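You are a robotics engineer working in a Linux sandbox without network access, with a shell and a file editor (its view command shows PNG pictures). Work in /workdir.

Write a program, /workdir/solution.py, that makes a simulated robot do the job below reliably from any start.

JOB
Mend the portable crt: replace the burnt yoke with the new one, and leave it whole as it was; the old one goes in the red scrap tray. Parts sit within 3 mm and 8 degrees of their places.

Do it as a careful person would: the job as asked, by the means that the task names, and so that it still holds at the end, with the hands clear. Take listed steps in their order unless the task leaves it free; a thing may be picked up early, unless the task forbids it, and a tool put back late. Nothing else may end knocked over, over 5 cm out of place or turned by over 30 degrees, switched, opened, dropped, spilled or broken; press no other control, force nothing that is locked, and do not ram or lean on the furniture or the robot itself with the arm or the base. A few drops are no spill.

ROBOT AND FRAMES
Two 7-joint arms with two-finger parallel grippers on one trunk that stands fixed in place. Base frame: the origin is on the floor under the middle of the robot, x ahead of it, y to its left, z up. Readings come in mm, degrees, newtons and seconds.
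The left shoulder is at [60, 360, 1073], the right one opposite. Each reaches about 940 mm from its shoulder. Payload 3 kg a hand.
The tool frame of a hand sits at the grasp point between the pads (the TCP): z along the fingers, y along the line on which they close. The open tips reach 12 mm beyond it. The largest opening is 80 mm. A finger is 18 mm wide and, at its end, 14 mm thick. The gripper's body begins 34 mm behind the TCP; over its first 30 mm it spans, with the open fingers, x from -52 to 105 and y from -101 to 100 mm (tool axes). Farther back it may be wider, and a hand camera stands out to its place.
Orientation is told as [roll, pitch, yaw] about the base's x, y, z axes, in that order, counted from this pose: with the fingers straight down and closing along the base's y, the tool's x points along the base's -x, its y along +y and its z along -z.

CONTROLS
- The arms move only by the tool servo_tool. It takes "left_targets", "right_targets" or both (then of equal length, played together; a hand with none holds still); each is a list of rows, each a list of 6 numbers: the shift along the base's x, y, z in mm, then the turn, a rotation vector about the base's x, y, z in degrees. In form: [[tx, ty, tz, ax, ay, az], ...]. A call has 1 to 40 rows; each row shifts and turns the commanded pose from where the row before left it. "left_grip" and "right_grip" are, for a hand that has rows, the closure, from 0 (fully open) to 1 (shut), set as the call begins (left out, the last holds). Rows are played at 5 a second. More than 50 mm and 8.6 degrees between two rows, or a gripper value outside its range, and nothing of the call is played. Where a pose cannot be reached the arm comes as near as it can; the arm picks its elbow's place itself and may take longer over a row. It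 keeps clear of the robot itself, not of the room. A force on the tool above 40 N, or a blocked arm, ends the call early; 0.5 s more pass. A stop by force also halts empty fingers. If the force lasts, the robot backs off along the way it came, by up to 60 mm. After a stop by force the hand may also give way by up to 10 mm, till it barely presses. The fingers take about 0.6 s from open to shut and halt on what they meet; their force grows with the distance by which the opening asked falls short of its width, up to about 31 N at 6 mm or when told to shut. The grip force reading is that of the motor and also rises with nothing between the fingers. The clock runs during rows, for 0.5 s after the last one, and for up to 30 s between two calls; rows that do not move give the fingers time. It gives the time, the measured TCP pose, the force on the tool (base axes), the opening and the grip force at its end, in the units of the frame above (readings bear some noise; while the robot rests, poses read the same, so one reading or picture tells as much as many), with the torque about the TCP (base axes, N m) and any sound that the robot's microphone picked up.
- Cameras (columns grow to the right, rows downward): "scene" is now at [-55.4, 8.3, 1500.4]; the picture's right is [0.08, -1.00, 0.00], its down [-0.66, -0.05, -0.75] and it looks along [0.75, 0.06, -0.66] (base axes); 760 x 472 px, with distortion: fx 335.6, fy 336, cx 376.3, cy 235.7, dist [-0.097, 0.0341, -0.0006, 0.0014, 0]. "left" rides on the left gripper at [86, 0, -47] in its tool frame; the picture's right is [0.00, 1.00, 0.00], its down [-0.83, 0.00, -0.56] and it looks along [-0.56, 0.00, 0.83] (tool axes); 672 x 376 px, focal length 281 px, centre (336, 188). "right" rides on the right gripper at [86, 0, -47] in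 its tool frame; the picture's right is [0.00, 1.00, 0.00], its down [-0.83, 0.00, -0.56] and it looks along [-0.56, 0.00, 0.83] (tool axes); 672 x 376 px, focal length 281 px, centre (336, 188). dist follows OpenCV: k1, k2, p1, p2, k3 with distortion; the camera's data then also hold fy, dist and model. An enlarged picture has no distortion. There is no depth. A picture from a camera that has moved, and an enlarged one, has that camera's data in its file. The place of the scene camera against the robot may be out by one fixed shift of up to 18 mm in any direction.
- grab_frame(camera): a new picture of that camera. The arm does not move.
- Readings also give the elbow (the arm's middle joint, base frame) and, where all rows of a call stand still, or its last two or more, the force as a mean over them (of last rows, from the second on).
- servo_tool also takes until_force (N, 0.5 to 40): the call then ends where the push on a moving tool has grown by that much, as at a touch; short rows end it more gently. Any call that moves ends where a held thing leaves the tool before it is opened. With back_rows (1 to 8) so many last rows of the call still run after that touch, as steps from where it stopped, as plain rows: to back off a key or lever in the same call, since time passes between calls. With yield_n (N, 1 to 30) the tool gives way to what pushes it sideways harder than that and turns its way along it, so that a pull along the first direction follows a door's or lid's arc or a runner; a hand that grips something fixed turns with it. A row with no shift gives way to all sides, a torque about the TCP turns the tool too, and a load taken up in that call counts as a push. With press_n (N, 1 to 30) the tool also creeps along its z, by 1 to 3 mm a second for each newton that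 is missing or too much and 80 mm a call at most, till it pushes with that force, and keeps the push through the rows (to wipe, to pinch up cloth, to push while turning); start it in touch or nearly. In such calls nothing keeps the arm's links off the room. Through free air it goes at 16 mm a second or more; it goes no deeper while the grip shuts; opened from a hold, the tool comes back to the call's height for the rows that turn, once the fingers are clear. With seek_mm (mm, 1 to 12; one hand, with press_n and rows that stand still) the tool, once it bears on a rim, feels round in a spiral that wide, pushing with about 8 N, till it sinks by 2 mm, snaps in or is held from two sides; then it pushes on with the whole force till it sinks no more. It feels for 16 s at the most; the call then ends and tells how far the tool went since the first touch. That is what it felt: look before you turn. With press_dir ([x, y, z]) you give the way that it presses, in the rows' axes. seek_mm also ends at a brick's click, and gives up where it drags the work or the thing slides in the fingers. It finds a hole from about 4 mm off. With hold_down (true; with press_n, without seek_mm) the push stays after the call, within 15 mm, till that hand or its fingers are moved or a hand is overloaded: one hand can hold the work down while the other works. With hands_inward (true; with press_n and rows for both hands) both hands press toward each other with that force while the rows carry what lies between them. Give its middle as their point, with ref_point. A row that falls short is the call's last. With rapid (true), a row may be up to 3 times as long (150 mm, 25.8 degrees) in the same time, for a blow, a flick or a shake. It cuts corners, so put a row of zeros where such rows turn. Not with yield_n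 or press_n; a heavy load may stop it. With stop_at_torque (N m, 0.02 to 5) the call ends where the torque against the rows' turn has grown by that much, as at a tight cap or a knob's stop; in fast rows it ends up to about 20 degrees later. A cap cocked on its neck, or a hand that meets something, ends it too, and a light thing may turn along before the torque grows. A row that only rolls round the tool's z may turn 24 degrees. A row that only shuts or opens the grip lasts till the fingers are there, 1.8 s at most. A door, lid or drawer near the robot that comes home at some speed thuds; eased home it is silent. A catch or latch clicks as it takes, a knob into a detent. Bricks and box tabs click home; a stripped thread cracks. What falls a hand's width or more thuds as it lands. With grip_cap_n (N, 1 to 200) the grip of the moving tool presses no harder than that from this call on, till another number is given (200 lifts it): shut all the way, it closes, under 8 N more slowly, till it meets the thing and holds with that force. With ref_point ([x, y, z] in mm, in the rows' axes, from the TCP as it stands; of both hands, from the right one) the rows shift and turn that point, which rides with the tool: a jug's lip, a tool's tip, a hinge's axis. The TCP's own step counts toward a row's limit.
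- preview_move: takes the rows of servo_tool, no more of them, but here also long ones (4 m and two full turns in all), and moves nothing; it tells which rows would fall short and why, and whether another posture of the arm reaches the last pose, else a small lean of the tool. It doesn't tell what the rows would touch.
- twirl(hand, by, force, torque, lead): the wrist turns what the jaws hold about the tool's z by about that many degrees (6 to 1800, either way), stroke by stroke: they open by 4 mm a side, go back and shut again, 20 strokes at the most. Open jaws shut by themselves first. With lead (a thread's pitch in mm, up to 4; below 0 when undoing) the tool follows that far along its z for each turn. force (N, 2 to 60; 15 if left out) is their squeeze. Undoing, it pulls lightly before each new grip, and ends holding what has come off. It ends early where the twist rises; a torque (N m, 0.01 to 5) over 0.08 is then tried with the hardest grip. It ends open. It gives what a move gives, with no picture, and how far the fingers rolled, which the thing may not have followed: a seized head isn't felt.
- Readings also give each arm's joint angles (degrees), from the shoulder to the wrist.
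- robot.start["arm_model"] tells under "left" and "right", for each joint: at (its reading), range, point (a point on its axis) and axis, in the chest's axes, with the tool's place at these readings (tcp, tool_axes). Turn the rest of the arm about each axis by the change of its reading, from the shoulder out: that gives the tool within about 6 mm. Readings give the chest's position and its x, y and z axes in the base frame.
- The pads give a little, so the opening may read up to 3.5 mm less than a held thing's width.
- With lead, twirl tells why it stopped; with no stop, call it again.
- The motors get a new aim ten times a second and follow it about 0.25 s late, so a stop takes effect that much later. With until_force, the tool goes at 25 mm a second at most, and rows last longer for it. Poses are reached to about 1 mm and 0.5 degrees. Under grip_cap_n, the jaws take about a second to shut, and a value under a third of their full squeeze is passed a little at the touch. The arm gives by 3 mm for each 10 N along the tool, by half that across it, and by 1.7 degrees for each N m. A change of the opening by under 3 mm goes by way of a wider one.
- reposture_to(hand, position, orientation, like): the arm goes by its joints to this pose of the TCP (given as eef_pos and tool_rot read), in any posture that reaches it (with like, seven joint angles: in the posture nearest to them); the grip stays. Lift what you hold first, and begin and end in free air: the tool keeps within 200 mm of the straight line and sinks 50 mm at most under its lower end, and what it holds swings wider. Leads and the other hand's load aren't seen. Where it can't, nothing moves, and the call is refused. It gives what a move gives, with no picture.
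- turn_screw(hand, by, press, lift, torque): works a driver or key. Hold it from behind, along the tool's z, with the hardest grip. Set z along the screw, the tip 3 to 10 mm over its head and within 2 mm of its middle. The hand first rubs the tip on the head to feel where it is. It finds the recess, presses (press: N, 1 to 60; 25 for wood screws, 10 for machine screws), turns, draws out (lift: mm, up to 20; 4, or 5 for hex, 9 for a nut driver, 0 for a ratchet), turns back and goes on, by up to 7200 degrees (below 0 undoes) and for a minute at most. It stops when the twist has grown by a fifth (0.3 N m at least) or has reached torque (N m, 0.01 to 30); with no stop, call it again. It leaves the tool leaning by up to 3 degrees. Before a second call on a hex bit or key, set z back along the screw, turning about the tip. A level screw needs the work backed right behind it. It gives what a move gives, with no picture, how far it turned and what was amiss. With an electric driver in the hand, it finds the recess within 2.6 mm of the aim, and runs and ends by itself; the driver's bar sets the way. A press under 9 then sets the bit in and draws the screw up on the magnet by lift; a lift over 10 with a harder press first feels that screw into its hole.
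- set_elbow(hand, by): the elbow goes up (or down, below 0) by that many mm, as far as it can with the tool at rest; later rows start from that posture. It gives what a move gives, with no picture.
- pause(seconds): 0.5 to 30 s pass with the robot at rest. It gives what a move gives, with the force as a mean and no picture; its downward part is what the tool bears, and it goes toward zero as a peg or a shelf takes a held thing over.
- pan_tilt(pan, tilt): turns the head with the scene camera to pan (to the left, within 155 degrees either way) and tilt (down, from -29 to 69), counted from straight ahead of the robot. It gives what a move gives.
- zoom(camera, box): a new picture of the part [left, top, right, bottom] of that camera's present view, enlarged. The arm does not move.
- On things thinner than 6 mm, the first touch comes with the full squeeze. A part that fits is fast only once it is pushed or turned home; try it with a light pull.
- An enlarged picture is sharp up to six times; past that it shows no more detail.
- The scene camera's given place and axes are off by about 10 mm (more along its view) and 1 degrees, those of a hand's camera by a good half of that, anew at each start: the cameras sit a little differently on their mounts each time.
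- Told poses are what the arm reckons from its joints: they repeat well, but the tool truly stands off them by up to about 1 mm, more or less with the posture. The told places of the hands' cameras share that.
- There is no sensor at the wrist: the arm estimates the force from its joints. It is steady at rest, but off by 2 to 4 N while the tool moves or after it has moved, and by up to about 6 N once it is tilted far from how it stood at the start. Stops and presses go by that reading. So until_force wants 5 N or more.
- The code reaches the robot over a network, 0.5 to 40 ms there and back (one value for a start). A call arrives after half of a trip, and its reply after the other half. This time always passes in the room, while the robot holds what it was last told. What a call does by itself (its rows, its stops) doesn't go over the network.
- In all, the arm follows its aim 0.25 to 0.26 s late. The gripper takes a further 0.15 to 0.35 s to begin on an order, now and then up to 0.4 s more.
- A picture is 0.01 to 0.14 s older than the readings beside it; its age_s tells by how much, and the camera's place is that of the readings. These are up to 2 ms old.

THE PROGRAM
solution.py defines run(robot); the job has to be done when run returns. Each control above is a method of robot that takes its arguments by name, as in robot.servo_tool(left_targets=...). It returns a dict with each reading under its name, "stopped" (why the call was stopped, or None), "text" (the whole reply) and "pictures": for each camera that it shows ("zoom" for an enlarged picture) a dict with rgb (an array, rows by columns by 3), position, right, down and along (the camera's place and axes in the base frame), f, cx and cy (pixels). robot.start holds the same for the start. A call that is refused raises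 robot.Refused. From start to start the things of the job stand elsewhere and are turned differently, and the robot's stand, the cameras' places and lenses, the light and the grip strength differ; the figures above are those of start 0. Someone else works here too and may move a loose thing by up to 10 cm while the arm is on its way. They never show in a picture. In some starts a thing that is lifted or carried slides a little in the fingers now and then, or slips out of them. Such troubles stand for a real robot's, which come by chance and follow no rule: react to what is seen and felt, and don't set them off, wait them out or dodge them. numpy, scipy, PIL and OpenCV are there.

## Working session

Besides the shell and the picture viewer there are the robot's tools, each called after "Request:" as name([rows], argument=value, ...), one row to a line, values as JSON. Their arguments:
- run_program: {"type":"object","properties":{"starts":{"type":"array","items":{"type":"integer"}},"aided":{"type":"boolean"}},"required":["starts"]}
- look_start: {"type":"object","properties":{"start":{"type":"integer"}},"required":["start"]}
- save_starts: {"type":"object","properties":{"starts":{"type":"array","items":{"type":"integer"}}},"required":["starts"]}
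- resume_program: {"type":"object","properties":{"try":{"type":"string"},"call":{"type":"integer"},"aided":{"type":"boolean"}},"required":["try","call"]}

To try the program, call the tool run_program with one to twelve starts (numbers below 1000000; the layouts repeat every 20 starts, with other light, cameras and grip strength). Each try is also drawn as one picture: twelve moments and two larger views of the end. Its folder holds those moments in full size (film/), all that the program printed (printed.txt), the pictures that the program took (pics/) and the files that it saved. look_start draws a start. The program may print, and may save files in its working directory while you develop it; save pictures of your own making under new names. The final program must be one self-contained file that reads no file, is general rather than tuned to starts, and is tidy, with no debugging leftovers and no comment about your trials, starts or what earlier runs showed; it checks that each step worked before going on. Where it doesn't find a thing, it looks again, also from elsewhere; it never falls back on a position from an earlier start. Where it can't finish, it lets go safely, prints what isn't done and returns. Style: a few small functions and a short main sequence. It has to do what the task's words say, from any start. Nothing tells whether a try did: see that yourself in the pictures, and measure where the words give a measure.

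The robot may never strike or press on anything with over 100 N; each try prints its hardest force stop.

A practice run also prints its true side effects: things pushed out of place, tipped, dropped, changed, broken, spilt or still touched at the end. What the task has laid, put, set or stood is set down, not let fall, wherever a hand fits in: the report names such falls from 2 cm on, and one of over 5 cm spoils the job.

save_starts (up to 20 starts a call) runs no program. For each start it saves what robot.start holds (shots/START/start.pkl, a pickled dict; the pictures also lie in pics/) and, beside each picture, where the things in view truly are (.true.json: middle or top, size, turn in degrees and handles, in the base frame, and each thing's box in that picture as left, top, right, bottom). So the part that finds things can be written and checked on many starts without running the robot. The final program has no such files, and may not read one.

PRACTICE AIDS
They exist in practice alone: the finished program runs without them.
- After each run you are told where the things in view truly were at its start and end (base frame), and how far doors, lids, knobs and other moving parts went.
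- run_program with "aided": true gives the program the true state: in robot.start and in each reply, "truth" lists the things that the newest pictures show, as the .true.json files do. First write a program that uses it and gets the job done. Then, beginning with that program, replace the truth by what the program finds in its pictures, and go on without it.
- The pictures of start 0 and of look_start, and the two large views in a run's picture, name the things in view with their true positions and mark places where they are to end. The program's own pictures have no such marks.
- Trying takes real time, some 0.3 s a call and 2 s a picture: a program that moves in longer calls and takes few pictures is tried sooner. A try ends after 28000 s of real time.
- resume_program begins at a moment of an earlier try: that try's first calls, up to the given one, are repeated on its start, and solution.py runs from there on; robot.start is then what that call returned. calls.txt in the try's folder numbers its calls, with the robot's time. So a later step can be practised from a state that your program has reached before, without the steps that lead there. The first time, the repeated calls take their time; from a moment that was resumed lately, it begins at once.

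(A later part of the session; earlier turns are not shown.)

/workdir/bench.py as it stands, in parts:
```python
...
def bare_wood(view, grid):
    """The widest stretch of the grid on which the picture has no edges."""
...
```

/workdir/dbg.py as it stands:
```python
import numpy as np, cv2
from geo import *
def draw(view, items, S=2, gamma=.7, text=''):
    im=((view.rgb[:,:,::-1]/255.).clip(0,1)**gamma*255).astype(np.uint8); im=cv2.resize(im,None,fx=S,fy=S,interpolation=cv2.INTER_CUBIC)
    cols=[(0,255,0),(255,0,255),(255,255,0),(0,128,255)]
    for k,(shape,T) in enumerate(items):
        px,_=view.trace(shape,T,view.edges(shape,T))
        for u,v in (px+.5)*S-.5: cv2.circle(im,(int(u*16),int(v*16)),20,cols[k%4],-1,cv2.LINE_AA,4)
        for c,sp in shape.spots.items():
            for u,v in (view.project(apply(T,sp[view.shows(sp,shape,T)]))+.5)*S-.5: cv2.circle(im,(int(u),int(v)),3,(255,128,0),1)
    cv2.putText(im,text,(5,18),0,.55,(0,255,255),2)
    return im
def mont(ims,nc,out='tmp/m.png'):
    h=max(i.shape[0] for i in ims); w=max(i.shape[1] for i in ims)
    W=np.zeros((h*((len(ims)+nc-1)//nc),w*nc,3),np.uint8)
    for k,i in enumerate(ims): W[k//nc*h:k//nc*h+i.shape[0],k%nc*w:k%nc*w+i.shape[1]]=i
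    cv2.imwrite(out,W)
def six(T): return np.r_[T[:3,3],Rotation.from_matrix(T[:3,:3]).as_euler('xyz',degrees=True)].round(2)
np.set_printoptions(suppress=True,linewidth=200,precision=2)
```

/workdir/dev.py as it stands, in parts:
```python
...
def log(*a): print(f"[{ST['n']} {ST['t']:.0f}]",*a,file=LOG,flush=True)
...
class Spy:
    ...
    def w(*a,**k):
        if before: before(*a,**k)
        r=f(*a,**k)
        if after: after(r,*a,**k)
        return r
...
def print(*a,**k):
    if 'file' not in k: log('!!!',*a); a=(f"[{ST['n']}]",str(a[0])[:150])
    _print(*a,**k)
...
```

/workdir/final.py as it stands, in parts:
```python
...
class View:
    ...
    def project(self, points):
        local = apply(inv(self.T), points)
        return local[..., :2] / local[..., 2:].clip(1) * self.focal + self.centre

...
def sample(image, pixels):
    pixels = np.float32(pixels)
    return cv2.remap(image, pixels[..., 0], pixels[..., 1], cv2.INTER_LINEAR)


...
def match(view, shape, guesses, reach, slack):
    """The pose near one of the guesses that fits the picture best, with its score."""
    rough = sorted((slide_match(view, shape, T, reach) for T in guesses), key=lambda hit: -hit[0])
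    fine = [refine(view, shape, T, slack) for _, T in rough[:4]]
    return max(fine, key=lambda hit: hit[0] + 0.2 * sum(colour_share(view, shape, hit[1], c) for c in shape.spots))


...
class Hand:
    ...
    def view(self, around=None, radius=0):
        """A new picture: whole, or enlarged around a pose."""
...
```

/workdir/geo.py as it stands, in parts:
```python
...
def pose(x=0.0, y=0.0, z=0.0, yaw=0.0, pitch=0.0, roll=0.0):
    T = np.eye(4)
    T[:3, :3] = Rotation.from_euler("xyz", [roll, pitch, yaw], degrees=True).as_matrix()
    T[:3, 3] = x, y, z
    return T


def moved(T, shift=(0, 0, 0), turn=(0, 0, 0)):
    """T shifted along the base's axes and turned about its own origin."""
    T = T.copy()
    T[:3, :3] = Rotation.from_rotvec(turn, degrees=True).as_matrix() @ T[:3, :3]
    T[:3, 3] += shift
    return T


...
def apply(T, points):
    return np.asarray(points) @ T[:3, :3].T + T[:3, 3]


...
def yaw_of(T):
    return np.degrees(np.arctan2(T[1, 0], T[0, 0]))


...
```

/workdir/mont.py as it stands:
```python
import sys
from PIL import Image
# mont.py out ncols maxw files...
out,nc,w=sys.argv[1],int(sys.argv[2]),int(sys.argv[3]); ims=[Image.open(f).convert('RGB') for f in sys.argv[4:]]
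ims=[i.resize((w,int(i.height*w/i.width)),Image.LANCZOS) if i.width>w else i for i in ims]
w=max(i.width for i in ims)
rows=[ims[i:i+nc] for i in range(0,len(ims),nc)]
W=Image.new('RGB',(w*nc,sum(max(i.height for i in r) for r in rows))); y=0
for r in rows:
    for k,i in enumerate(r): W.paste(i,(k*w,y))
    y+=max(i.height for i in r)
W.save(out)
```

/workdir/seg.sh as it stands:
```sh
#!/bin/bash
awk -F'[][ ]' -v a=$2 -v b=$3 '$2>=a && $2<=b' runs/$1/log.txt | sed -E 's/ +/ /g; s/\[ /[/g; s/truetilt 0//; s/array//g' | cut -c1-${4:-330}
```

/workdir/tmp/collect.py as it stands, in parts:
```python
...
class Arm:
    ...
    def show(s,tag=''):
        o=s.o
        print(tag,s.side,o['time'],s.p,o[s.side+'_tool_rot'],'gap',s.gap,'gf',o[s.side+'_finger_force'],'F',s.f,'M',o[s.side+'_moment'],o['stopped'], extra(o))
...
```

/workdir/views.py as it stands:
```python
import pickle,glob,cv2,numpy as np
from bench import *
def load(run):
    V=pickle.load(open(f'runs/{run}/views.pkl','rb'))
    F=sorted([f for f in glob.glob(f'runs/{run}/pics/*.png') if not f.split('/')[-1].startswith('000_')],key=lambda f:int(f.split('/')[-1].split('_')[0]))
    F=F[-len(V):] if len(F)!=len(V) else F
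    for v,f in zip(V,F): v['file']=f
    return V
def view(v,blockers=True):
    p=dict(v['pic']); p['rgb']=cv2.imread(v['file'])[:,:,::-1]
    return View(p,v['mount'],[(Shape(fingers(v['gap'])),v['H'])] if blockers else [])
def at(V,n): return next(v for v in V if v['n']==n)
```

```bash
cd /workdir; ./seg.sh 015_start11 502 545 220 | grep -v -E 'set_gap|survey'; ./seg.sh 015_start11 675 690 300
```

```text
[503 1097] inspect/travel l 15 [598.5 419.9 827.4] [0 48 -122] e [0.2 0.2 -0.6] g 79.9 F [1.4 -1.1 2.1] q [1 23 0 131 -95 40 -36]
[504 1097] see socket board True score 0.78 [1.0, 1.0] [621.7 458.4 740. 0.5 0.9 -121.1] ERR [-0.3 0.4 0.5] yaw -0.1 
[507 1102] lower_onto/travel l 6 [620.1 455.4 812.2] [0 48 -106] e [-0.6 -0.1 0.2] g 47.9 F [1.6 -0.6 0.9] q [0 30 0 123 -81 46 -37]
[508 1104] bring/lower_onto l 8 [620.8 455.6 778. ] [0 48 -106] e [0.1 0.1 0.2] g 47.9 F [0.3 -0.1 0.4] q [0 35 -1 120 -83 45 -34]
[509 1105] lower_onto/place l 2 [620.9 455.4 777.6] [0 48 -106] e [0.2 -0.1 -0.2] g 47.9 F [-1. 1.1 0.5] q [0 35 -1 120 -83 45 -34]
[510 1106] bring/lower_onto l 6 [620.9 455.6 773. ] [0 48 -106] e [0.2 0.1 0.2] g 47.9 F [-0.5 0.8 -0.3] q [0 36 -1 120 -83 45 -34]
[512 1110] bring/lift l 7 [620.7 455.9 780.6] [0 48 -106] e [-0.2 0.4 -0.4] g 25.4 F [0. 2.3 0.1] q [0 34 -1 121 -83 45 -34]
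[513 1111] bring/lift l 2 [620.8 454.9 782.8] [0 48 -106] e [-0.1 -0.6 -0.2] g 25.4 F [0.7 1. 0.9] q [0 34 -1 121 -83 45 -35]
[514 1116] mount/travel l 21 [621. -17.7 1022.1] [0 48 -165] e [0.5 0.5 0.2] g 25.4 F [0.9 -1.2 1.4] q [21 18 21 111 -73 45 -74]
[515 1116] !!! Trying again: the socket board doesn't sit well in the fingers.
[516 1118] bring/lift l 7 [621.1 -18.1 1030.2] [0 48 -165] e [0.1 -0.4 0.1] g 25.4 F [1.3 -1.1 2.1] q [21 17 21 111 -71 46 -76]
[517 1119] bring/lift l 2 [620.8 -17.8 1032.1] [0 48 -165] e [-0.2 -0.1 0. ] g 25.4 F [1.8 -0.6 0.7] q [20 17 21 111 -71 46 -76]
[519 1125] set_down/travel l 21 [741. 430.8 807.4] [0 48 -104] e [0.1 0.5 -0.5] g 25.4 F [-0.7 0.9 -1.2] q [1 45 1 96 -69 52 -50]
[520 1126] park/set_down l 6 [740.6 430. 785. ] [0 47 -104] e [-0.3 -0.3 0.1] g 25.4 F [1.5 0.4 1.8] q [2 48 1 95 -69 51 -49]
[521 1129] park/set_down l 9 [741.2 430.2 774.2] [0 47 -104] e [0.3 -0.1 0.8] g 25.4 F [1.3 2.8 0.5] q [2 50 1 94 -69 51 -48]
[523 1132] let_go/lift l 3 [741.1 430.4 789.7] [0 47 -104] e [0. 0. 0.2] g 45.5 F [1.6 1.6 -0.3] q [1 48 1 95 -68 52 -50]
[524 1137] withdraw/travel l 22 [449.7 399.8 1152.7] [0 0 0] e [-0.3 -0.3 -0.3] g 45.5 F [-0.4 0. -0.2] q [-25 -31 16 136 8 75 -14]
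[525 1138] withdraw/relax l 0 [450.4 400.1 1153.1] [0 0 0] e g 45.5 F [0.7 2. -0.5] q [-8 -30 2 136 1 74 -7]
[526 1142] overlook/travel l 19 [628.6 300.7 1160.1] [0 34 -101] e [-0.8 -0.3 0.1] g 45.5 F [0.5 1.7 2.4] q [6 3 10 105 -35 79 -75]
[530 1150] inspect/travel l 15 [719.7 393.6 827.4] [1 48 -118] e [0. -0. -0.6] g 79.9 F [0.5 -0.4 1.2] q [5 37 -2 108 -79 42 -49]
[531 1150] see socket board True score 0.79 [1.0, 1.0] [743.2 433. 739.7 0.4 1. -104.8] ERR [0.2 0. 0.2] yaw 0.2 
[534 1155] lower_onto/travel l 8 [743.3 429.8 812. ] [0 48 -91] e [0.2 -0.1 0.2] g 47.9 F [0.8 1.6 0.7] q [4 50 0 87 -56 64 -50]
[535 1157] bring/lower_onto l 8 [743.4 429.7 777.6] [0 48 -90] e [0.3 -0.2 -0. ] g 47.9 F [0.5 0.2 -0.4] q [4 54 0 85 -56 62 -48]
[536 1158] lower_onto/place l 2 [743.4 429.7 777.8] [0 48 -90] e [0.3 -0.2 0.2] g 47.9 F [0.9 0.4 -0.5] q [4 54 0 85 -56 62 -48]
[537 1160] bring/lower_onto l 7 [743. 430. 772.9] [0 48 -90] e [-0.1 0.1 0.3] g 47.9 F [0.9 1.3 1.2] q [5 54 -1 85 -57 62 -48]
[539 1164] bring/lift l 7 [742.5 430.7 780.1] [0 48 -90] e [-0.5 0.1 -0.6] g 25.4 F [2.5 1.5 -0.8] q [4 53 -1 86 -57 62 -48]
[540 1165] bring/lift l 2 [742.6 430.7 782.6] [0 48 -90] e [-0.4 0.1 -0.1] g 25.4 F [0.8 1.5 -1.2] q [4 53 0 86 -57 62 -48]
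[541 1170] mount/travel l 21 [620.8 -18. 1022.7] [0 48 -165] e [0.6 -0.4 0.7] g 25.4 F [2.7 -1.6 1.4] q [22 18 19 111 -72 45 -75]
[542 1170] !!! Trying again: the socket board doesn't sit well in the fingers.
[543 1172] bring/lift l 7 [620.6 -17.8 1030.5] [0 48 -165] e [-0.2 0.2 -0.2] g 25.4 F [1.6 -0.3 -0.6] q [22 17 19 111 -71 45 -76]
[544 1173] bring/lift l 2 [620.7 -17.9 1032.5] [0 48 -165] e [-0.1 0.1 -0.2] g 25.4 F [1.7 -0.6 -0.2] q [22 17 19 111 -71 45 -76]
[675 1430] bring/lower_onto l 7 [621.6 457.6 772.1] [0 48 -82] e [0.1 -0.7 -0.7] g 47.5 F [-0.8 3.5 0.5] q [0 40 1 110 -60 58 -34]
[676 1432] grasp/set_gap l 4 [621.6 457.8 772.5] [0 48 -82] e g 25.4 F [0. 1.9 -0.2] q [0 40 1 111 -60 58 -34]
[677 1434] bring/lift l 7 [621.1 458.1 780.3] [0 48 -82] e [-0.5 0.3 -0.2] g 25.4 F [1.8 3.3 -0.6] q [0 39 1 111 -60 59 -34]
[678 1435] bring/lift l 2 [622.3 457.9 782.5] [0 48 -82] e [0.7 0.1 0. ] g 25.4 F [0.6 2.6 -0.1] q [0 39 1 111 -60 59 -35]
[679 1440] mount/travel l 21 [618.9 -18.4 1021.3] [0 48 -164] e [-0.6 -0.1 0.3] g 25.4 F [1.4 0.1 1.1] q [21 18 21 111 -73 46 -73]
[680 1440] !!! Trying again: the socket board doesn't sit well in the fingers.
[681 1442] bring/lift l 7 [618.8 -18.4 1029.1] [0 48 -164] e [-0.1 0. -0.2] g 25.4 F [2.1 0.5 0.7] q [20 17 21 111 -72 46 -74]
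[682 1443] bring/lift l 2 [619. -18.6 1030.9] [0 48 -164] e [0.1 -0.2 -0.4] g 25.4 F [0.4 -1.1 1.2] q [20 17 21 111 -72 46 -75]
[682 1443] !!! Stopped: the socket board could not be put in its place. Not done: put back the socket board.
[683 1451] run/finish l 40 [619.8 -17.9 951.6] [0 48 -164] e [0.8 0.7 211.6] g 25.4 F [0.9 -0.1 2.2] q [22 25 19 111 -81 45 -65]
[684 1459] run/finish l 40 [618. -19.1 888.3] [0 48 -165] e [-1. -0.5 148.3] g 25.4 F [-0.7 -2.4 2.1] q [24 32 17 110 -88 44 -57] stopped in row 35 (left hand): the force on the tool changed by as much as was asked; the commanded pose now lies on the row's line, as far along as the tool got
[685 1460] let_go/set_gap l 4 [619.4 -18.5 888. ] [0 48 -165] e g 45.2 F [1. -0.6 0.5] q [24 32 17 110 -88 44 -57]
[686 1462] let_go/lift l 3 [619.2 -18.4 904.4] [0 48 -165] e [-0.2 0.1 0.4] g 45.2 F [1.6 0.8 -0.2] q [24 30 17 110 -86 44 -59]
[687 1468] withdraw/travel l 30 [450.3 400.1 1152.7] [0 0 0] e [0.3 0. -0.3] g 45.2 F [0.7 1.1 0.9] q [-18 -31 10 136 5 74 -11] heard: thud, thud
[688 1470] withdraw/relax l 0 [449.6 400.3 1153.2] [0 0 0] e g 45.2 F [0.4 1.8 -0.1] q [-9 -30 3 136 1 74 -7]
```

```bash
cd /workdir && cat > show.py <<'E'
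# show.py ncols run:n,n,... run:n...
import sys
from views import *
from dbg import *
ims=[]
for a in sys.argv[2:]:
    run,ns=a.split(':'); V=load(run)
    for n in ns.split(','):
        v=min(V,key=lambda v:abs(v['n']-int(n))); im=cv2.imread(v['file']); im=((im/255)**.75*255).astype(np.uint8); cv2.putText(im,f"{run} {v['n']} {v['tag'][-1]}",(5,18),0,.55,(0,255,255),2); ims.append(im)
mont(ims,int(sys.argv[1]))
E
python3 show.py 2 015_start11:515,542 015_start14:497,524 015_start0:146 015_start2:114
```

```text
(no output)
```

View /workdir/tmp/m.png

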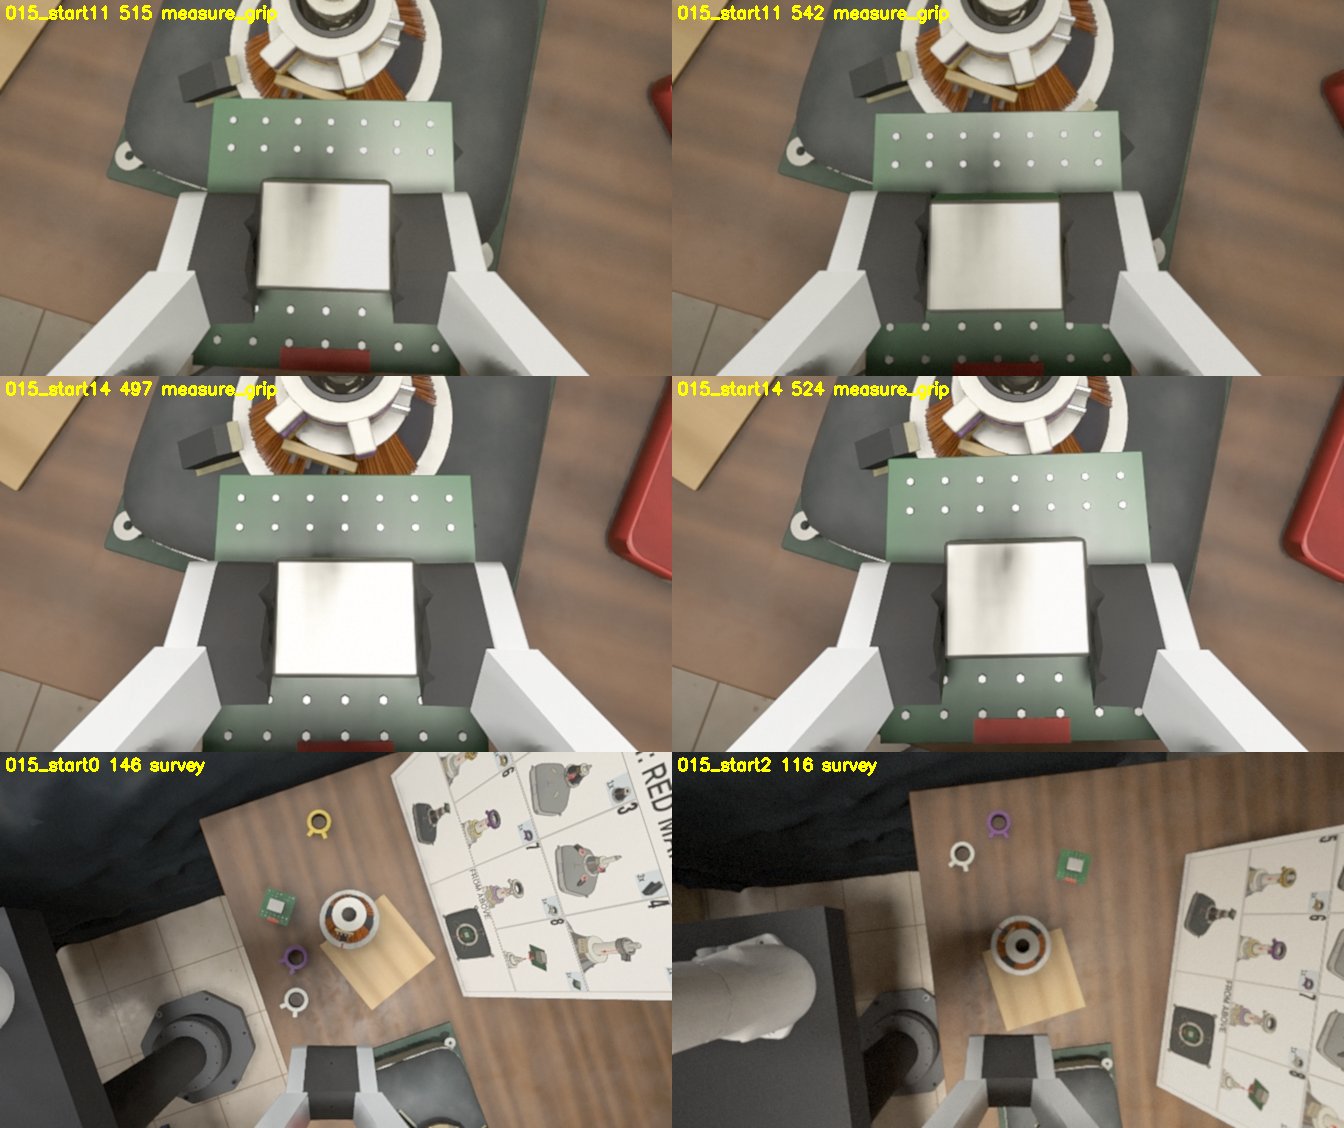

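```bash
cd /workdir && ./seg.sh 015_start2 116 130 260 | grep -v set_gap; echo; ./seg.sh 015_start0 143 166 260 | grep -v set_gap; echo;  ./seg.sh 015_start11 252 276 200 | grep -v -E 'set_gap|False'; grep -h preview runs/015*/log.txt | cut -c1-330 | head
```

```text
[116 259] survey {'leaflet': ([725.6, 49.7, 740.4])} 108
[118 266] inspect/travel l 16 [494.3 49.4 993.7] [0 48 180] e [-0.3 -0.2 0.1] g 79.9 F [-0.7 -2.1 -1.6] q [17 -3 20 141 -88 26 -64]
[119 266] see yellow ring True score 0.79 [0.56] [539.8 49.5 922.1 0.2 0.6 -179.8] ERR [-0.2 -0.5 0.1] yaw 0.2 
[122 270] lower_onto/travel l 6 [536.7 49.1 998.8] [0 48 -165] e [-0.2 0.3 -0.4] g 62.9 F [0.4 -0.8 -1.2] q [18 3 21 133 -77 39 -64]
[123 274] bring/lower_onto l 13 [537.7 49.3 943.2] [0 48 -165] e [0.8 0.5 -0.1] g 62.9 F [0.5 -2.5 0.2] q [19 10 20 132 -86 40 -55]
[124 274] lower_onto/place l 2 [536.6 48.2 943.3] [-1 48 -165] e [-0.3 -0.6 0. ] g 62.9 F [0.2 -0.4 -0.4] q [19 11 21 132 -85 40 -56]
[125 276] bring/lower_onto l 7 [536.7 49.3 938.7] [0 48 -165] e [-0.2 0.5 0.4] g 62.9 F [0.6 -1.7 0. ] q [19 11 20 132 -87 40 -54]
[127 280] bring/lift l 7 [537.1 49.3 946.2] [0 48 -164] e [0.4 0.1 -0.5] g 39.8 F [-0.4 -2.6 -0.8] q [19 10 21 132 -86 40 -55]
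[128 283] bring/lift l 13 [536.2 49.1 1006.1] [0 48 -164] e [-0.5 -0.1 0.3] g 39.8 F [0.4 -3.3 0.1] q [18 2 21 133 -76 39 -66]
[128 283] !!! Trying again: there is no room to set the yellow ring down.
[129 286] bring/lift l 7 [536.3 49.2 1014.4] [0 48 -164] e [0.1 0.1 0.3] g 39.8 F [-1.9 -0.6 -0.9] q [18 2 21 133 -75 39 -67]
[130 287] bring/lift l 2 [536.5 49.4 1015.6] [0 48 -164] e [0.3 0.3 -0.5] g 39.8 F [-2.3 -2.7 -0.3] q [18 1 21 133 -74 39 -67]
[130 287] !!! Trying again: there is no room to set the yellow ring down.

[143 314] withdraw/relax l 0 [449.8 400.3 1152.6] [0 0 0] e g 79.9 F [-2.1 -1.5 0.8] q [-8 -30 2 136 1 74 -7]
[144 318] overlook/travel l 20 [679.9 199.1 1160.5] [0 34 -109] e [-0. -0.8 0.3] g 79.9 F [-3.1 -0.6 -0.1] q [11 15 16 89 -38 82 -76]
[146 321] survey {'leaflet': ([887.9, -28.1, 740.2])} 59
[148 331] inspect/travel l 35 [740.1 -54.6 983.5] [0 48 90] e [-0. 0.5 0.1] g 79.9 F [0.9 0.4 2.3] q [16 44 12 77 48 50 84]
[149 331] see clamp True score 0.96 [] [740. -99.5 912. -0.2 0.4 179.9] ERR [-0. -0. 0.] yaw -0.1 
[152 335] lower_onto/travel l 5 [740. -97. 1002.4] [0 48 89] e [0.1 -0.3 -0. ] g 54.0 F [0.4 -0.3 0. ] q [20 46 12 70 46 50 89]
[153 339] bring/lower_onto l 15 [740.3 -96.5 932.7] [0 48 90] e [0.4 0.2 -0.4] g 54.0 F [1.6 -1.1 1.7] q [20 52 13 70 48 46 85]
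[154 340] lower_onto/place l 2 [739.4 -96.4 933.1] [0 48 90] e [-0.5 0.3 -0. ] g 54.0 F [1.3 -1.6 1.1] q [20 52 13 71 48 46 85]
[155 341] bring/lower_onto l 7 [740.2 -97.3 928.3] [0 48 90] e [0.3 -0.6 0.2] g 54.0 F [1.1 -1.1 1.3] q [20 52 13 70 48 46 85]
[157 345] bring/lift l 7 [740.3 -97. 936.2] [0 48 90] e [0.3 0.4 -0.2] g 32.1 F [0.2 -0.7 0.6] q [20 51 13 70 48 46 85] heard: pop
[158 349] bring/lift l 16 [739.9 -97.1 1007.3] [0 48 90] e [-0.1 0.3 0.2] g 32.1 F [-0.5 -1.1 0.8] q [20 46 12 70 46 50 90]
[160 354] set_down/travel l 23 [646.1 429.1 791.3] [0 48 131] e [-0.5 -0.7 -0. ] g 31.9 F [-0.1 0.5 1.5] q [-18 34 5 120 90 38 37]
[161 356] park/set_down l 6 [645.6 429.6 786.7] [0 48 131] e [-1. -0.2 18.4] g 31.9 F [-0.8 0. 1.6] q [-18 35 5 119 90 38 36] stopped in row 3 (left hand): the force on the tool changed by as much as was asked; the commanded pose now lies on the row's line, as
[161 356] !!! Trying again: something is in the way of the clamp.
[162 358] bring/lift l 7 [646.8 429.6 794.3] [0 48 132] e [1.2 0. -0.4] g 31.9 F [-1. 0.2 0.1] q [-18 34 5 120 89 39 37]
[163 358] bring/lift l 2 [645.6 429.8 796.7] [0 48 132] e [0. 0.2 0. ] g 31.9 F [-1. 0.5 0.2] q [-18 33 5 120 90 38 37]
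[165 360] set_down/travel l 9 [695.9 442.6 796.4] [-2 47 124] e [-119.4 -35.5 5.1] g 31.9 F [-1.8 -0.7 0.9] q [-17 39 3 109 78 42 44] stops so far: 1, the hardest at 40 N stopped in row 5 (left hand): the force on the tool passed its limit at 40 N (the reading
[165 360] !!! Trying again: the left hand was held up: stopped in row 5 (left hand): the force on the tool passed its limit at 40 N (the readings are from after the stop); the commanded pose is now the measured one.
[166 362] bring/lift l 7 [696.2 441.9 804.4] [-1 47 125] e [0.3 -0.7 0. ] g 31.9 F [0.2 -0.9 0. ] q [-17 39 3 109 77 43 46] stops so far: 1, the hardest at 40 N

[252 566] withdraw/relax l 0 [450. 399.7 1153.1] [0 0 0] e g 79.9 F [0.3 -0.8 0.7] q [-9 -30 2 136 1 74 -7]
[253 570] overlook/travel l 19 [631. 300.3 1160. ] [0 34 -101] e [0.2 0.4 0. ] g 79.9 F [0.4 0.2 1.2] q [6 3 11 105 -35 78 -75]
[255 572] survey {'leaflet': ([862.8, 49.9, 740. ]), 'tray': ([724.3, -326.8, 740. , 0. , 0. , 36.4])} 90
[257 578] inspect/travel l 14 [727.1 315.2 861.2] [0 48 -110] e [-0.2 0.3 -0.2] g 79.9 F [0. 1.1 2.4] q [10 38 4 100 -65 57 -52]
[258 578] see new yoke True score 0.72 [1.0, 1.0] [742.2 355.9 745.3 -4.9 0.9 -26. ] ERR [-1.8 -2.1 1.3] yaw -0.0 truetilt 5
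[261 586] lower_onto/travel l 17 [745.2 359.7 836.9] [-5 1 -26] e [0. -0.3 0.7] g 75.6 F [0.3 0.5 0.9] q [-12 43 13 92 -6 50 -24]
[262 588] bring/lower_onto l 7 [745.3 359.7 808.4] [-5 1 -26] e [0.1 -0.3 -0.1] g 75.6 F [0.1 -0.6 0.3] q [-11 46 12 91 -7 47 -24]
[263 589] lower_onto/place l 2 [745.3 359.7 808.5] [-5 1 -26] e [0.1 -0.3 0. ] g 75.6 F [0.7 -0.2 0.4] q [-11 46 12 91 -7 47 -24]
[264 591] bring/lower_onto l 7 [745.5 361. 802.4] [-5 1 -26] e [0.3 1. -1.1] g 75.6 F [0.9 1. 0.9] q [-11 46 12 91 -7 47 -24]
[265 593] !!! Trying again: the fingers shut to 0.0 mm, which is not the new yoke.
[266 594] bring/lift l 3 [745.4 360.9 818.6] [-5 1 -26] e [-0.1 -0.1 0.1] g 0.0 F [1.1 0.7 1.2] q [-11 45 12 91 -6 48 -24]
[267 598] withdraw/travel l 18 [449.8 399.9 1153.7] [0 0 0] e [-0.2 -0.2 0.7] g 0.0 F [0.6 0.8 0.4] q [-19 -31 11 136 6 74 -12]
[268 600] withdraw/relax l 0 [449.7 399.7 1153. ] [0 0 0] e g 0.0 F [1.8 0.9 -0.3] q [-8 -30 2 136 1 74 -7]
[269 604] overlook/travel l 19 [631. 300. 1159.8] [1 34 -101] e [0.2 0.1 -0.2] g 0.0 F [-0.8 0.7 1.3] q [6 3 10 106 -36 78 -75]
[270 604] see new yoke True score 0.98 [0.0, 1.0] [819.9 355.8 742.3 0.1 -0.4 -29.9] ERR [-0.1 -0.2 2.3] yaw -12.9 
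[270 604] survey {'leaflet': ([862.8, 49.9, 740. ]), 'tray': ([724.3, -326.8, 740. , 0. , 0. , 36.4])} 79
[272 615] inspect/travel l 15 [804.7 313.6 858.4] [0 48 -110] e [0.5 -0. -0.4] g 79.9 F [0.1 0.2 1.7] q [11 50 2 79 -60 61 -62]
[273 615] see new yoke True score 0.65 [1.0, 1.0] [819.8 355.5 740.4 -0. -0. -16.8] ERR [-0.2 -0.5 0.4] yaw 0.2 
[276 623] lower_onto/travel l 19 [819.4 355.7 832.9] [0 0 -17] e [-0.3 0.2 0.6] g 75.9 F [0.3 0.5 0.8] q [-8 56 12 69 -12 56 -11]
```

```bash
cd /workdir && ls runs/015_start0/film; grep -E '^\[(161|165) ' runs/015_start0/log.txt | cut -c150-700; sed -n '161p;165p' runs/015_start0/calls.txt | cut -c1-400; python3 mont.py tmp/m.png 2 900 $(ls runs/015_start0/film/* | tail -5 | head -4)
```

```text
00_0s.png
01_20s.png
02_53s.png
03_74s.png
04_105s.png
05_128s.png
06_166s.png
07_197s.png
08_234s.png
09_278s.png
10_349s.png
11_394s.png
 in row 3 (left hand): the force on the tool changed by as much as was asked; the commanded pose now lies on the row's line, as far along as the tool got

 stops so far: 1, the hardest at 40 N stopped in row 5 (left hand): the force on the tool passed its limit at 40 N (the readings are from after the stop); the commanded pose is now the measured one
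 from after the stop); the commanded pose is now the measured one.
161 355.6 s servo_tool
165 359.9 s servo_tool
```

View /workdir/tmp/m.png

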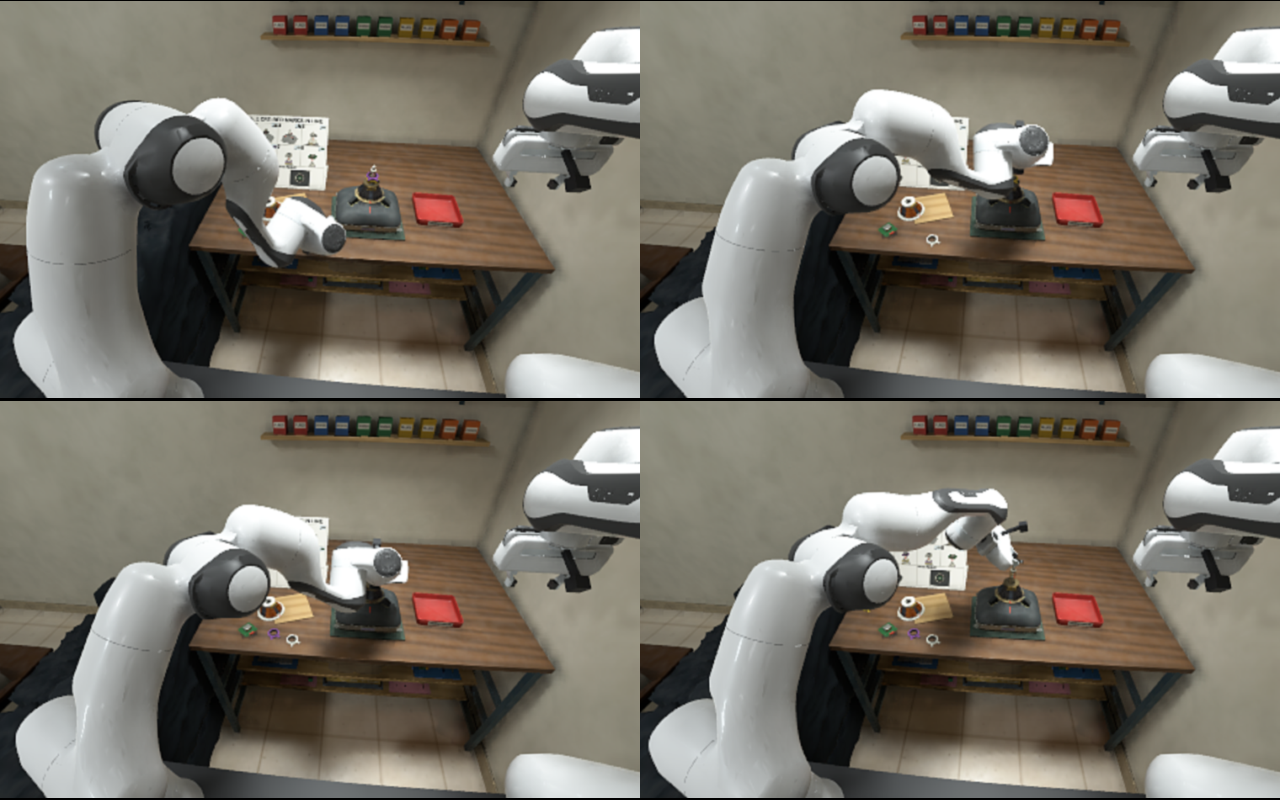

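```bash
cd /workdir && python3 - <<'E'
import cv2,numpy as np
from dbg import mont
ims=[cv2.imread(f) for f in ('runs/015_start0/film/11_394s.png','shots/0/pics/000_scene.png','shots/13/pics/000_scene.png','shots/2/pics/000_scene.png')]
mont([((i/255)**.45*255).astype(np.uint8) for i in ims],2)
E
ls shots/0/pics
```

```text
000_left.json
000_left.png
000_left.true.json
000_right.json
000_right.png
000_right.true.json
000_scene.json
000_scene.png
000_scene.true.json
```

View /workdir/tmp/m.png

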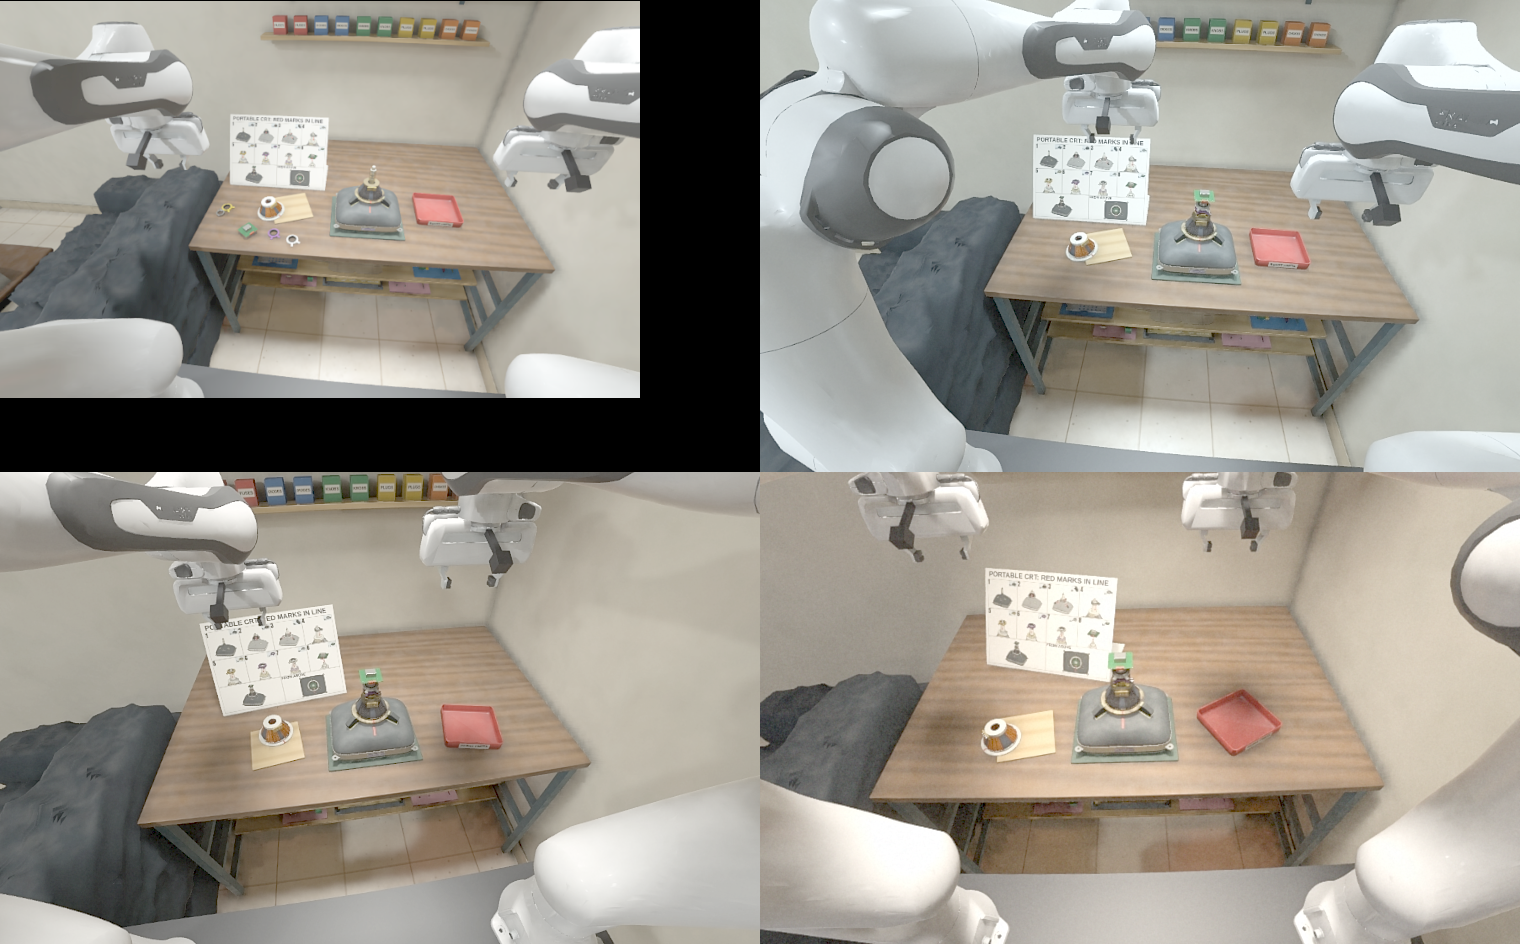

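```bash
cd /workdir && cat > tmp/wr.py <<'E'
import sys,re,glob,pickle; sys.path.insert(0,'.')
from geo import *
np.set_printoptions(suppress=True,precision=0,linewidth=200)
A=pickle.load(open('shots/0/start.pkl','rb'))['arm_model']
def fk(side,q):
    m=A[side]; T=pose(z=1073); out=[]
    for a0,p,ax,a in zip(m['at'],m['point'],m['axis'],q):
        out.append((apply(T,p),T[:3,:3]@ax)); T=T@moved(pose(*p),turn=np.array(ax)*(a-a0))@pose(*-np.array(p))
    return out,apply(T,m['tcp'])
def poses(pat):
    for f in sorted(glob.glob(pat)):
        for l in open(f):
            m=re.match(r'\[(\d+) \d+\]    (\S+) ([lr]) \d+ \[(.*?)\] \[(.*?)\].* q \[(.*?)\]',l)
            if m:
                p,r,q=[np.array(m[i].split(),float) for i in(4,5,6)]; yield f.split('/')[1],int(m[1]),m[2],{'l':'left','r':'right'}[m[3]],pose(*p,r[2],r[1],r[0]),q
if __name__=='__main__':
  seen=set()
  for run,n,tag,side,H,q in poses('runs/01[45]*/log.txt'):
    if tag!='grasp/set_gap' and not(run=='015_start0' and n in(161,165)) and tag!='let_go/set_gap': continue
    key=(side,tuple((H[:3,3]/90).round()),round(yaw_of(H)/30))
    if key in seen or H[2,2]>.9: continue
    seen.add(key); J,tcp=fk(side,q); w,ax=J[5]; e=J[3][0]; b=w-ax*100
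    print(run[-7:],n,side[0],H[:3,3],round(yaw_of(H)),'wrist',apply(inv(H),w),'bracket',apply(inv(H),b),'dz w,b',round(w[2]-H[2,3]),round(b[2]-H[2,3]),'forearm',apply(inv(H),w-J[4][1]*200), (w,b) if n in(161,165) and run=='015_start0' else '')
E
python3 tmp/wr.py | sed -E 's/\. / /g; s/ +/ /g'
```

```text
_start0 49 l [ 736 -101 997.] -167 wrist [ -1 -86 203.] bracket [ 99 -95 204.] dz w,b 133 57 forearm [14 68 77.] 
_start0 56 l [622 329 774.] -129 wrist [-76 -49 200.] bracket [ -26 -136 202.] dz w,b 190 153 forearm [36 12 46.] 
_start0 75 l [ 737 -100 958.] 180 wrist [ -4 -88 210.] bracket [ 96 -88 208.] dz w,b 143 68 forearm [-5 30 48.] 
_start0 82 l [599 210 756.] -141 wrist [-77 -44 209.] bracket [ -28 -131 209.] dz w,b 197 160 forearm [44 25 65.] 
_start0 110 l [743 450 757.] -117 wrist [-60 -67 203.] bracket [ 14 -134 203.] dz w,b 180 126 forearm [23 24 46.] 
_start0 130 l [ 736 -100 938.] -180 wrist [ -8 -87 211.] bracket [ 91 -91 210.] dz w,b 148 73 forearm [-6 25 46.] 
_start0 137 l [645 450 756.] -133 wrist [-78 -41 206.] bracket [ -34 -131 208.] dz w,b 196 163 forearm [14 -0 33.] 
_start0 156 l [740 -96 928.] 89 wrist [ -3 90 205.] bracket [-103 80 206.] dz w,b 139 214 forearm [ 9 -50 62.] 
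_start0 163 l [814 359 757.] 124 wrist [-39 76 206.] bracket [-126 27 206.] dz w,b 166 231 forearm [ 19 -26 44.] 
_start0 237 r [737 -98 920.] 166 wrist [-35 85 205.] bracket [-129 52 205.] dz w,b 163 233 forearm [-66 177 380.] 
_start0 243 r [ 788 -372 806.] 124 wrist [-51 76 207.] bracket [-136 23 206.] dz w,b 176 239 forearm [-121 187 358.] 
_start0 269 l [733 273 807.] -120 wrist [-62 -63 205.] bracket [ 11 -131 206.] dz w,b 184 128 forearm [28 33 55.] 
_start0 279 l [ 738 -100 919.] 180 wrist [ -3 -88 204.] bracket [ 97 -94 206.] dz w,b 139 66 forearm [ 6 23 38.] 
start13 47 l [ 586 -100 997.] -178 wrist [-26 -90 199.] bracket [ 69 -123 201.] dz w,b 146 74 forearm [18 26 42.] 
start13 54 l [472 306 774.] -132 wrist [-86 -22 205.] bracket [ -59 -119 205.] dz w,b 201 181 forearm [54 16 67.] 
start13 73 l [586 -99 958.] 180 wrist [-34 -79 213.] bracket [ 60 -113 211.] dz w,b 168 97 forearm [ 6 40 57.] 
start13 80 l [591 378 756.] -123 wrist [-79 -37 206.] bracket [ -35 -127 206.] dz w,b 197 164 forearm [43 22 59.] 
start13 106 l [496 426 757.] -133 wrist [-91 -13 208.] bracket [ -71 -111 207.] dz w,b 206 191 forearm [37 13 56.] 
start13 125 l [ 587 -100 937.] 180 wrist [-28 -77 208.] bracket [ 64 -117 208.] dz w,b 160 92 forearm [21 37 52.] 
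start13 151 l [590 -97 928.] 90 wrist [-30 82 209.] bracket [-124 47 210.] dz w,b 163 233 forearm [ 4 -14 37.] 
start13 158 l [450 167 756.] 98 wrist [-92 16 205.] bracket [-114 -81 205.] dz w,b 205 223 forearm [ 28 -10 48.] 
start13 248 r [588 -99 920.] 164 wrist [-52 69 210.] bracket [-131 7 212.] dz w,b 179 239 forearm [-121 162 373.] 
start13 254 r [ 573 -407 806.] 120 wrist [-81 46 204.] bracket [-132 -40 204.] dz w,b 197 234 forearm [-196 113 354.] 
start13 278 l [640 189 808.] -147 wrist [-69 -57 204.] bracket [ -3 -133 205.] dz w,b 187 140 forearm [31 27 52.] 
start13 289 l [587 -99 919.] -180 wrist [-37 -80 204.] bracket [ 54 -121 204.] dz w,b 164 96 forearm [14 31 45.] 
_start0 108 l [621 235 756.] -154 wrist [-83 -43 205.] bracket [ -36 -131 205.] dz w,b 199 164 forearm [20 11 42.] 
_start0 161 l [646 430 787.] 131 wrist [-72 52 204.] bracket [-131 -29 204.] dz w,b 190 234 forearm [ 29 -22 48.] (array([538., 473., 977.]), array([ 625., 497., 1021.]))
_start0 165 l [696 443 796.] 124 wrist [-65 61 209.] bracket [-135 -11 209.] dz w,b 189 241 forearm [ 31 -32 61.] (array([580., 493., 985.]), array([ 665., 496., 1038.]))
start11 47 l [687 -1 997.] -166 wrist [-24 -84 211.] bracket [ 74 -105 210.] dz w,b 159 85 forearm [ 2 44 60.] 
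start11 54 l [620 455 774.] -118 wrist [-73 -45 208.] bracket [ -21 -130 209.] dz w,b 194 155 forearm [33 19 51.] 
start11 82 l [549 358 757.] -110 wrist [-76 -36 211.] bracket [ -37 -128 210.] dz w,b 197 169 forearm [62 22 78.] 
start11 101 l [687 0 948.] -164 wrist [-32 -87 206.] bracket [ 62 -120 205.] dz w,b 161 91 forearm [12 39 57.] 
start11 108 l [716 550 756.] -110 wrist [-61 -66 205.] bracket [ 11 -136 204.] dz w,b 182 129 forearm [21 19 44.] 
start11 130 l [687 -0 938.] -165 wrist [-28 -82 207.] bracket [ 66 -117 207.] dz w,b 159 90 forearm [18 40 55.] 
start11 137 l [550 574 757.] -86 wrist [-79 -43 207.] bracket [ -30 -130 206.] dz w,b 197 160 forearm [42 27 63.] 
start11 159 l [690 3 927.] 90 wrist [-34 81 210.] bracket [-128 47 211.] dz w,b 166 236 forearm [ 13 -51 67.] 
start11 166 l [548 482 756.] 138 wrist [-81 34 205.] bracket [-117 -59 205.] dz w,b 195 223 forearm [ 52 -18 65.] 
start11 235 r [687 1 919.] 165 wrist [-32 79 208.] bracket [-124 39 210.] dz w,b 163 233 forearm [-81 198 361.] 
start11 241 r [ 722 -325 805.] 128 wrist [-66 64 206.] bracket [-140 -4 206.] dz w,b 185 241 forearm [-156 162 355.] 
start11 307 l [742 453 802.] -102 wrist [-54 -71 202.] bracket [ 24 -134 203.] dz w,b 175 118 forearm [45 49 76.] 
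start11 549 l [621 454 774.] -100 wrist [-70 -50 206.] bracket [ -14 -133 205.] dz w,b 190 148 forearm [50 33 69.] 
start11 685 l [619 -18 888.] -165 wrist [-42 -75 205.] bracket [ 42 -130 206.] dz w,b 168 107 forearm [34 41 61.] 
start14 50 l [687 49 997.] -165 wrist [-22 -89 207.] bracket [ 75 -112 208.] dz w,b 155 83 forearm [ 7 28 47.] 
start14 83 l [574 480 756.] -96 wrist [-81 -36 210.] bracket [ -33 -125 210.] dz w,b 200 164 forearm [46 31 71.] 
start14 104 l [688 50 949.] -164 wrist [-31 -84 206.] bracket [ 63 -119 208.] dz w,b 161 92 forearm [12 29 47.] 
start14 111 l [766 456 757.] -80 wrist [-54 -69 204.] bracket [ 24 -132 204.] dz w,b 179 123 forearm [ 65 77 137.] 
start14 132 l [688 49 939.] -165 wrist [-32 -83 207.] bracket [ 60 -121 207.] dz w,b 163 94 forearm [13 28 47.] 
start14 139 l [767 576 758.] -93 wrist [-42 -74 210.] bracket [ 40 -130 210.] dz w,b 172 111 forearm [48 57 88.] 
start14 158 l [690 53 929.] 90 wrist [-38 80 207.] bracket [-130 40 206.] dz w,b 167 235 forearm [ 22 -55 73.] 
start14 165 l [548 341 759.] 122 wrist [-83 28 208.] bracket [-118 -66 209.] dz w,b 201 227 forearm [ 42 -20 59.] 
start14 232 r [687 50 920.] 164 wrist [-36 88 205.] bracket [-131 54 206.] dz w,b 165 235 forearm [-83 220 348.] 
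start14 238 r [ 726 -234 808.] 136 wrist [-56 66 204.] bracket [-133 2 204.] dz w,b 179 235 forearm [-144 169 352.] 
start14 294 l [647 598 803.] -88 wrist [-56 -59 212.] bracket [ 15 -130 211.] dz w,b 184 130 forearm [49 47 79.] 
start14 504 l [575 504 777.] -94 wrist [-75 -48 203.] bracket [ -24 -134 204.] dz w,b 192 154 forearm [49 25 64.] 
start14 557 l [575 479 773.] -97 wrist [-77 -41 207.] bracket [ -26 -127 207.] dz w,b 196 158 forearm [45 32 67.] 
_start2 47 l [537 49 997.] -165 wrist [-35 -81 204.] bracket [ 55 -123 206.] dz w,b 162 97 forearm [21 32 48.] 
_start2 54 l [616 503 773.] -95 wrist [-73 -50 208.] bracket [ -14 -131 209.] dz w,b 194 151 forearm [47 35 73.] 
_start2 80 l [424 551 758.] -99 wrist [-87 -17 210.] bracket [ -68 -115 210.] dz w,b 205 191 forearm [46 9 63.] 
_start2 100 l [537 48 949.] -164 wrist [-50 -76 204.] bracket [ 33 -131 204.] dz w,b 173 112 forearm [23 31 51.] 
_start2 107 l [496 599 756.] -81 wrist [-81 -34 207.] bracket [ -38 -125 208.] dz w,b 199 167 forearm [46 26 64.] 
_start2 126 l [537 49 939.] -164 wrist [-53 -75 205.] bracket [ 28 -134 204.] dz w,b 177 116 forearm [23 31 53.] 
_start2 145 l [536 48 938.] -165 wrist [-53 -73 206.] bracket [ 29 -132 206.] dz w,b 177 116 forearm [22 31 52.] 
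_start3 54 l [522 332 772.] -145 wrist [-87 -18 208.] bracket [ -61 -114 208.] dz w,b 204 183 forearm [35 16 53.] 
_start3 106 l [596 427 756.] -96 wrist [-76 -47 200.] bracket [ -25 -133 203.] dz w,b 190 154 forearm [57 28 71.] 
_start3 132 l [668 499 756.] -90 wrist [-72 -60 204.] bracket [ -7 -136 203.] dz w,b 191 142 forearm [47 45 83.] 
_start3 158 l [500 217 756.] 107 wrist [-85 22 208.] bracket [-113 -74 209.] dz w,b 202 223 forearm [ 33 -12 51.] 
_start3 225 r [637 -50 919.] 165 wrist [-47 76 208.] bracket [-134 27 208.] dz w,b 175 239 forearm [-107 182 367.] 
_start3 281 l [524 497 801.] -108 wrist [-80 -41 206.] bracket [ -35 -131 208.] dz w,b 198 165 forearm [40 16 57.] 
_start5 80 l [568 379 756.] -140 wrist [-85 -29 209.] bracket [ -53 -124 209.] dz w,b 203 179 forearm [32 10 51.] 
_start5 106 l [473 402 756.] -119 wrist [-83 -18 211.] bracket [ -62 -116 211.] dz w,b 203 187 forearm [57 11 71.] 
_start5 160 l [666 408 756.] 129 wrist [-73 56 201.] bracket [-131 -25 200.] dz w,b 189 231 forearm [ 30 -15 45.] 
_start5 235 r [ 611 -337 805.] 127 wrist [-76 50 207.] bracket [-133 -32 209.] dz w,b 196 238 forearm [-188 130 352.] 
_start5 259 l [668 284 808.] -104 wrist [-64 -61 204.] bracket [ 5 -133 204.] dz w,b 196 150 forearm [58 57 98.] 
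_start5 305 l [664 501 801.] -112 wrist [-62 -59 206.] bracket [ 5 -133 207.] dz w,b 184 135 forearm [33 23 50.] 
_start5 524 l [473 282 772.] -136 wrist [-83 -26 208.] bracket [ -54 -122 209.] dz w,b 200 180 forearm [63 15 77.] 
```

```bash
cd /workdir
cat > tmp/wood.py <<'E'
import sys; sys.path.insert(0,'.')
from replay import *
import bench
ims=[]
for a in sys.argv[1:]:
    run,n=a.split(':'); v=min([v for v in load(run) if v['tag'][-1]=='survey'],key=lambda v:abs(v['n']-int(n))); w=view(v); x,y=v['tube'][:2,3]; o=1 if v['side']=='left' else -1
    grid=np.stack(np.meshgrid(x+np.arange(-260,400,2.),y+np.arange(0,700,2.)*o,[740.]),axis=-1)[:,:,0]
    wood=bare_wood(w,grid); room=2*cv2.distanceTransform(np.uint8(wood),cv2.DIST_L2,5)
    im=((sample(w.rgb,w.project(grid))[:,:,::-1]/255)**.7*255).astype(np.uint8).copy()
    for m,c in((wood,(0,255,0)),(room>41,(255,0,255))): cv2.drawContours(im,cv2.findContours(np.uint8(m),cv2.RETR_LIST,1)[0],-1,c,1)
    cv2.putText(im,a,(3,12),0,.4,(0,255,255)); ims.append(im)
mont(ims,4)
E
python3 tmp/wood.py 015_start0:27 015_start2:27 015_start3:27 015_start5:27 015_start11:27 015_start14:27 015_start2:116 015_start0:146 015_start3:215 015_start5:215 015_start11:225 015_start14:222
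```

```text
(no output)
```

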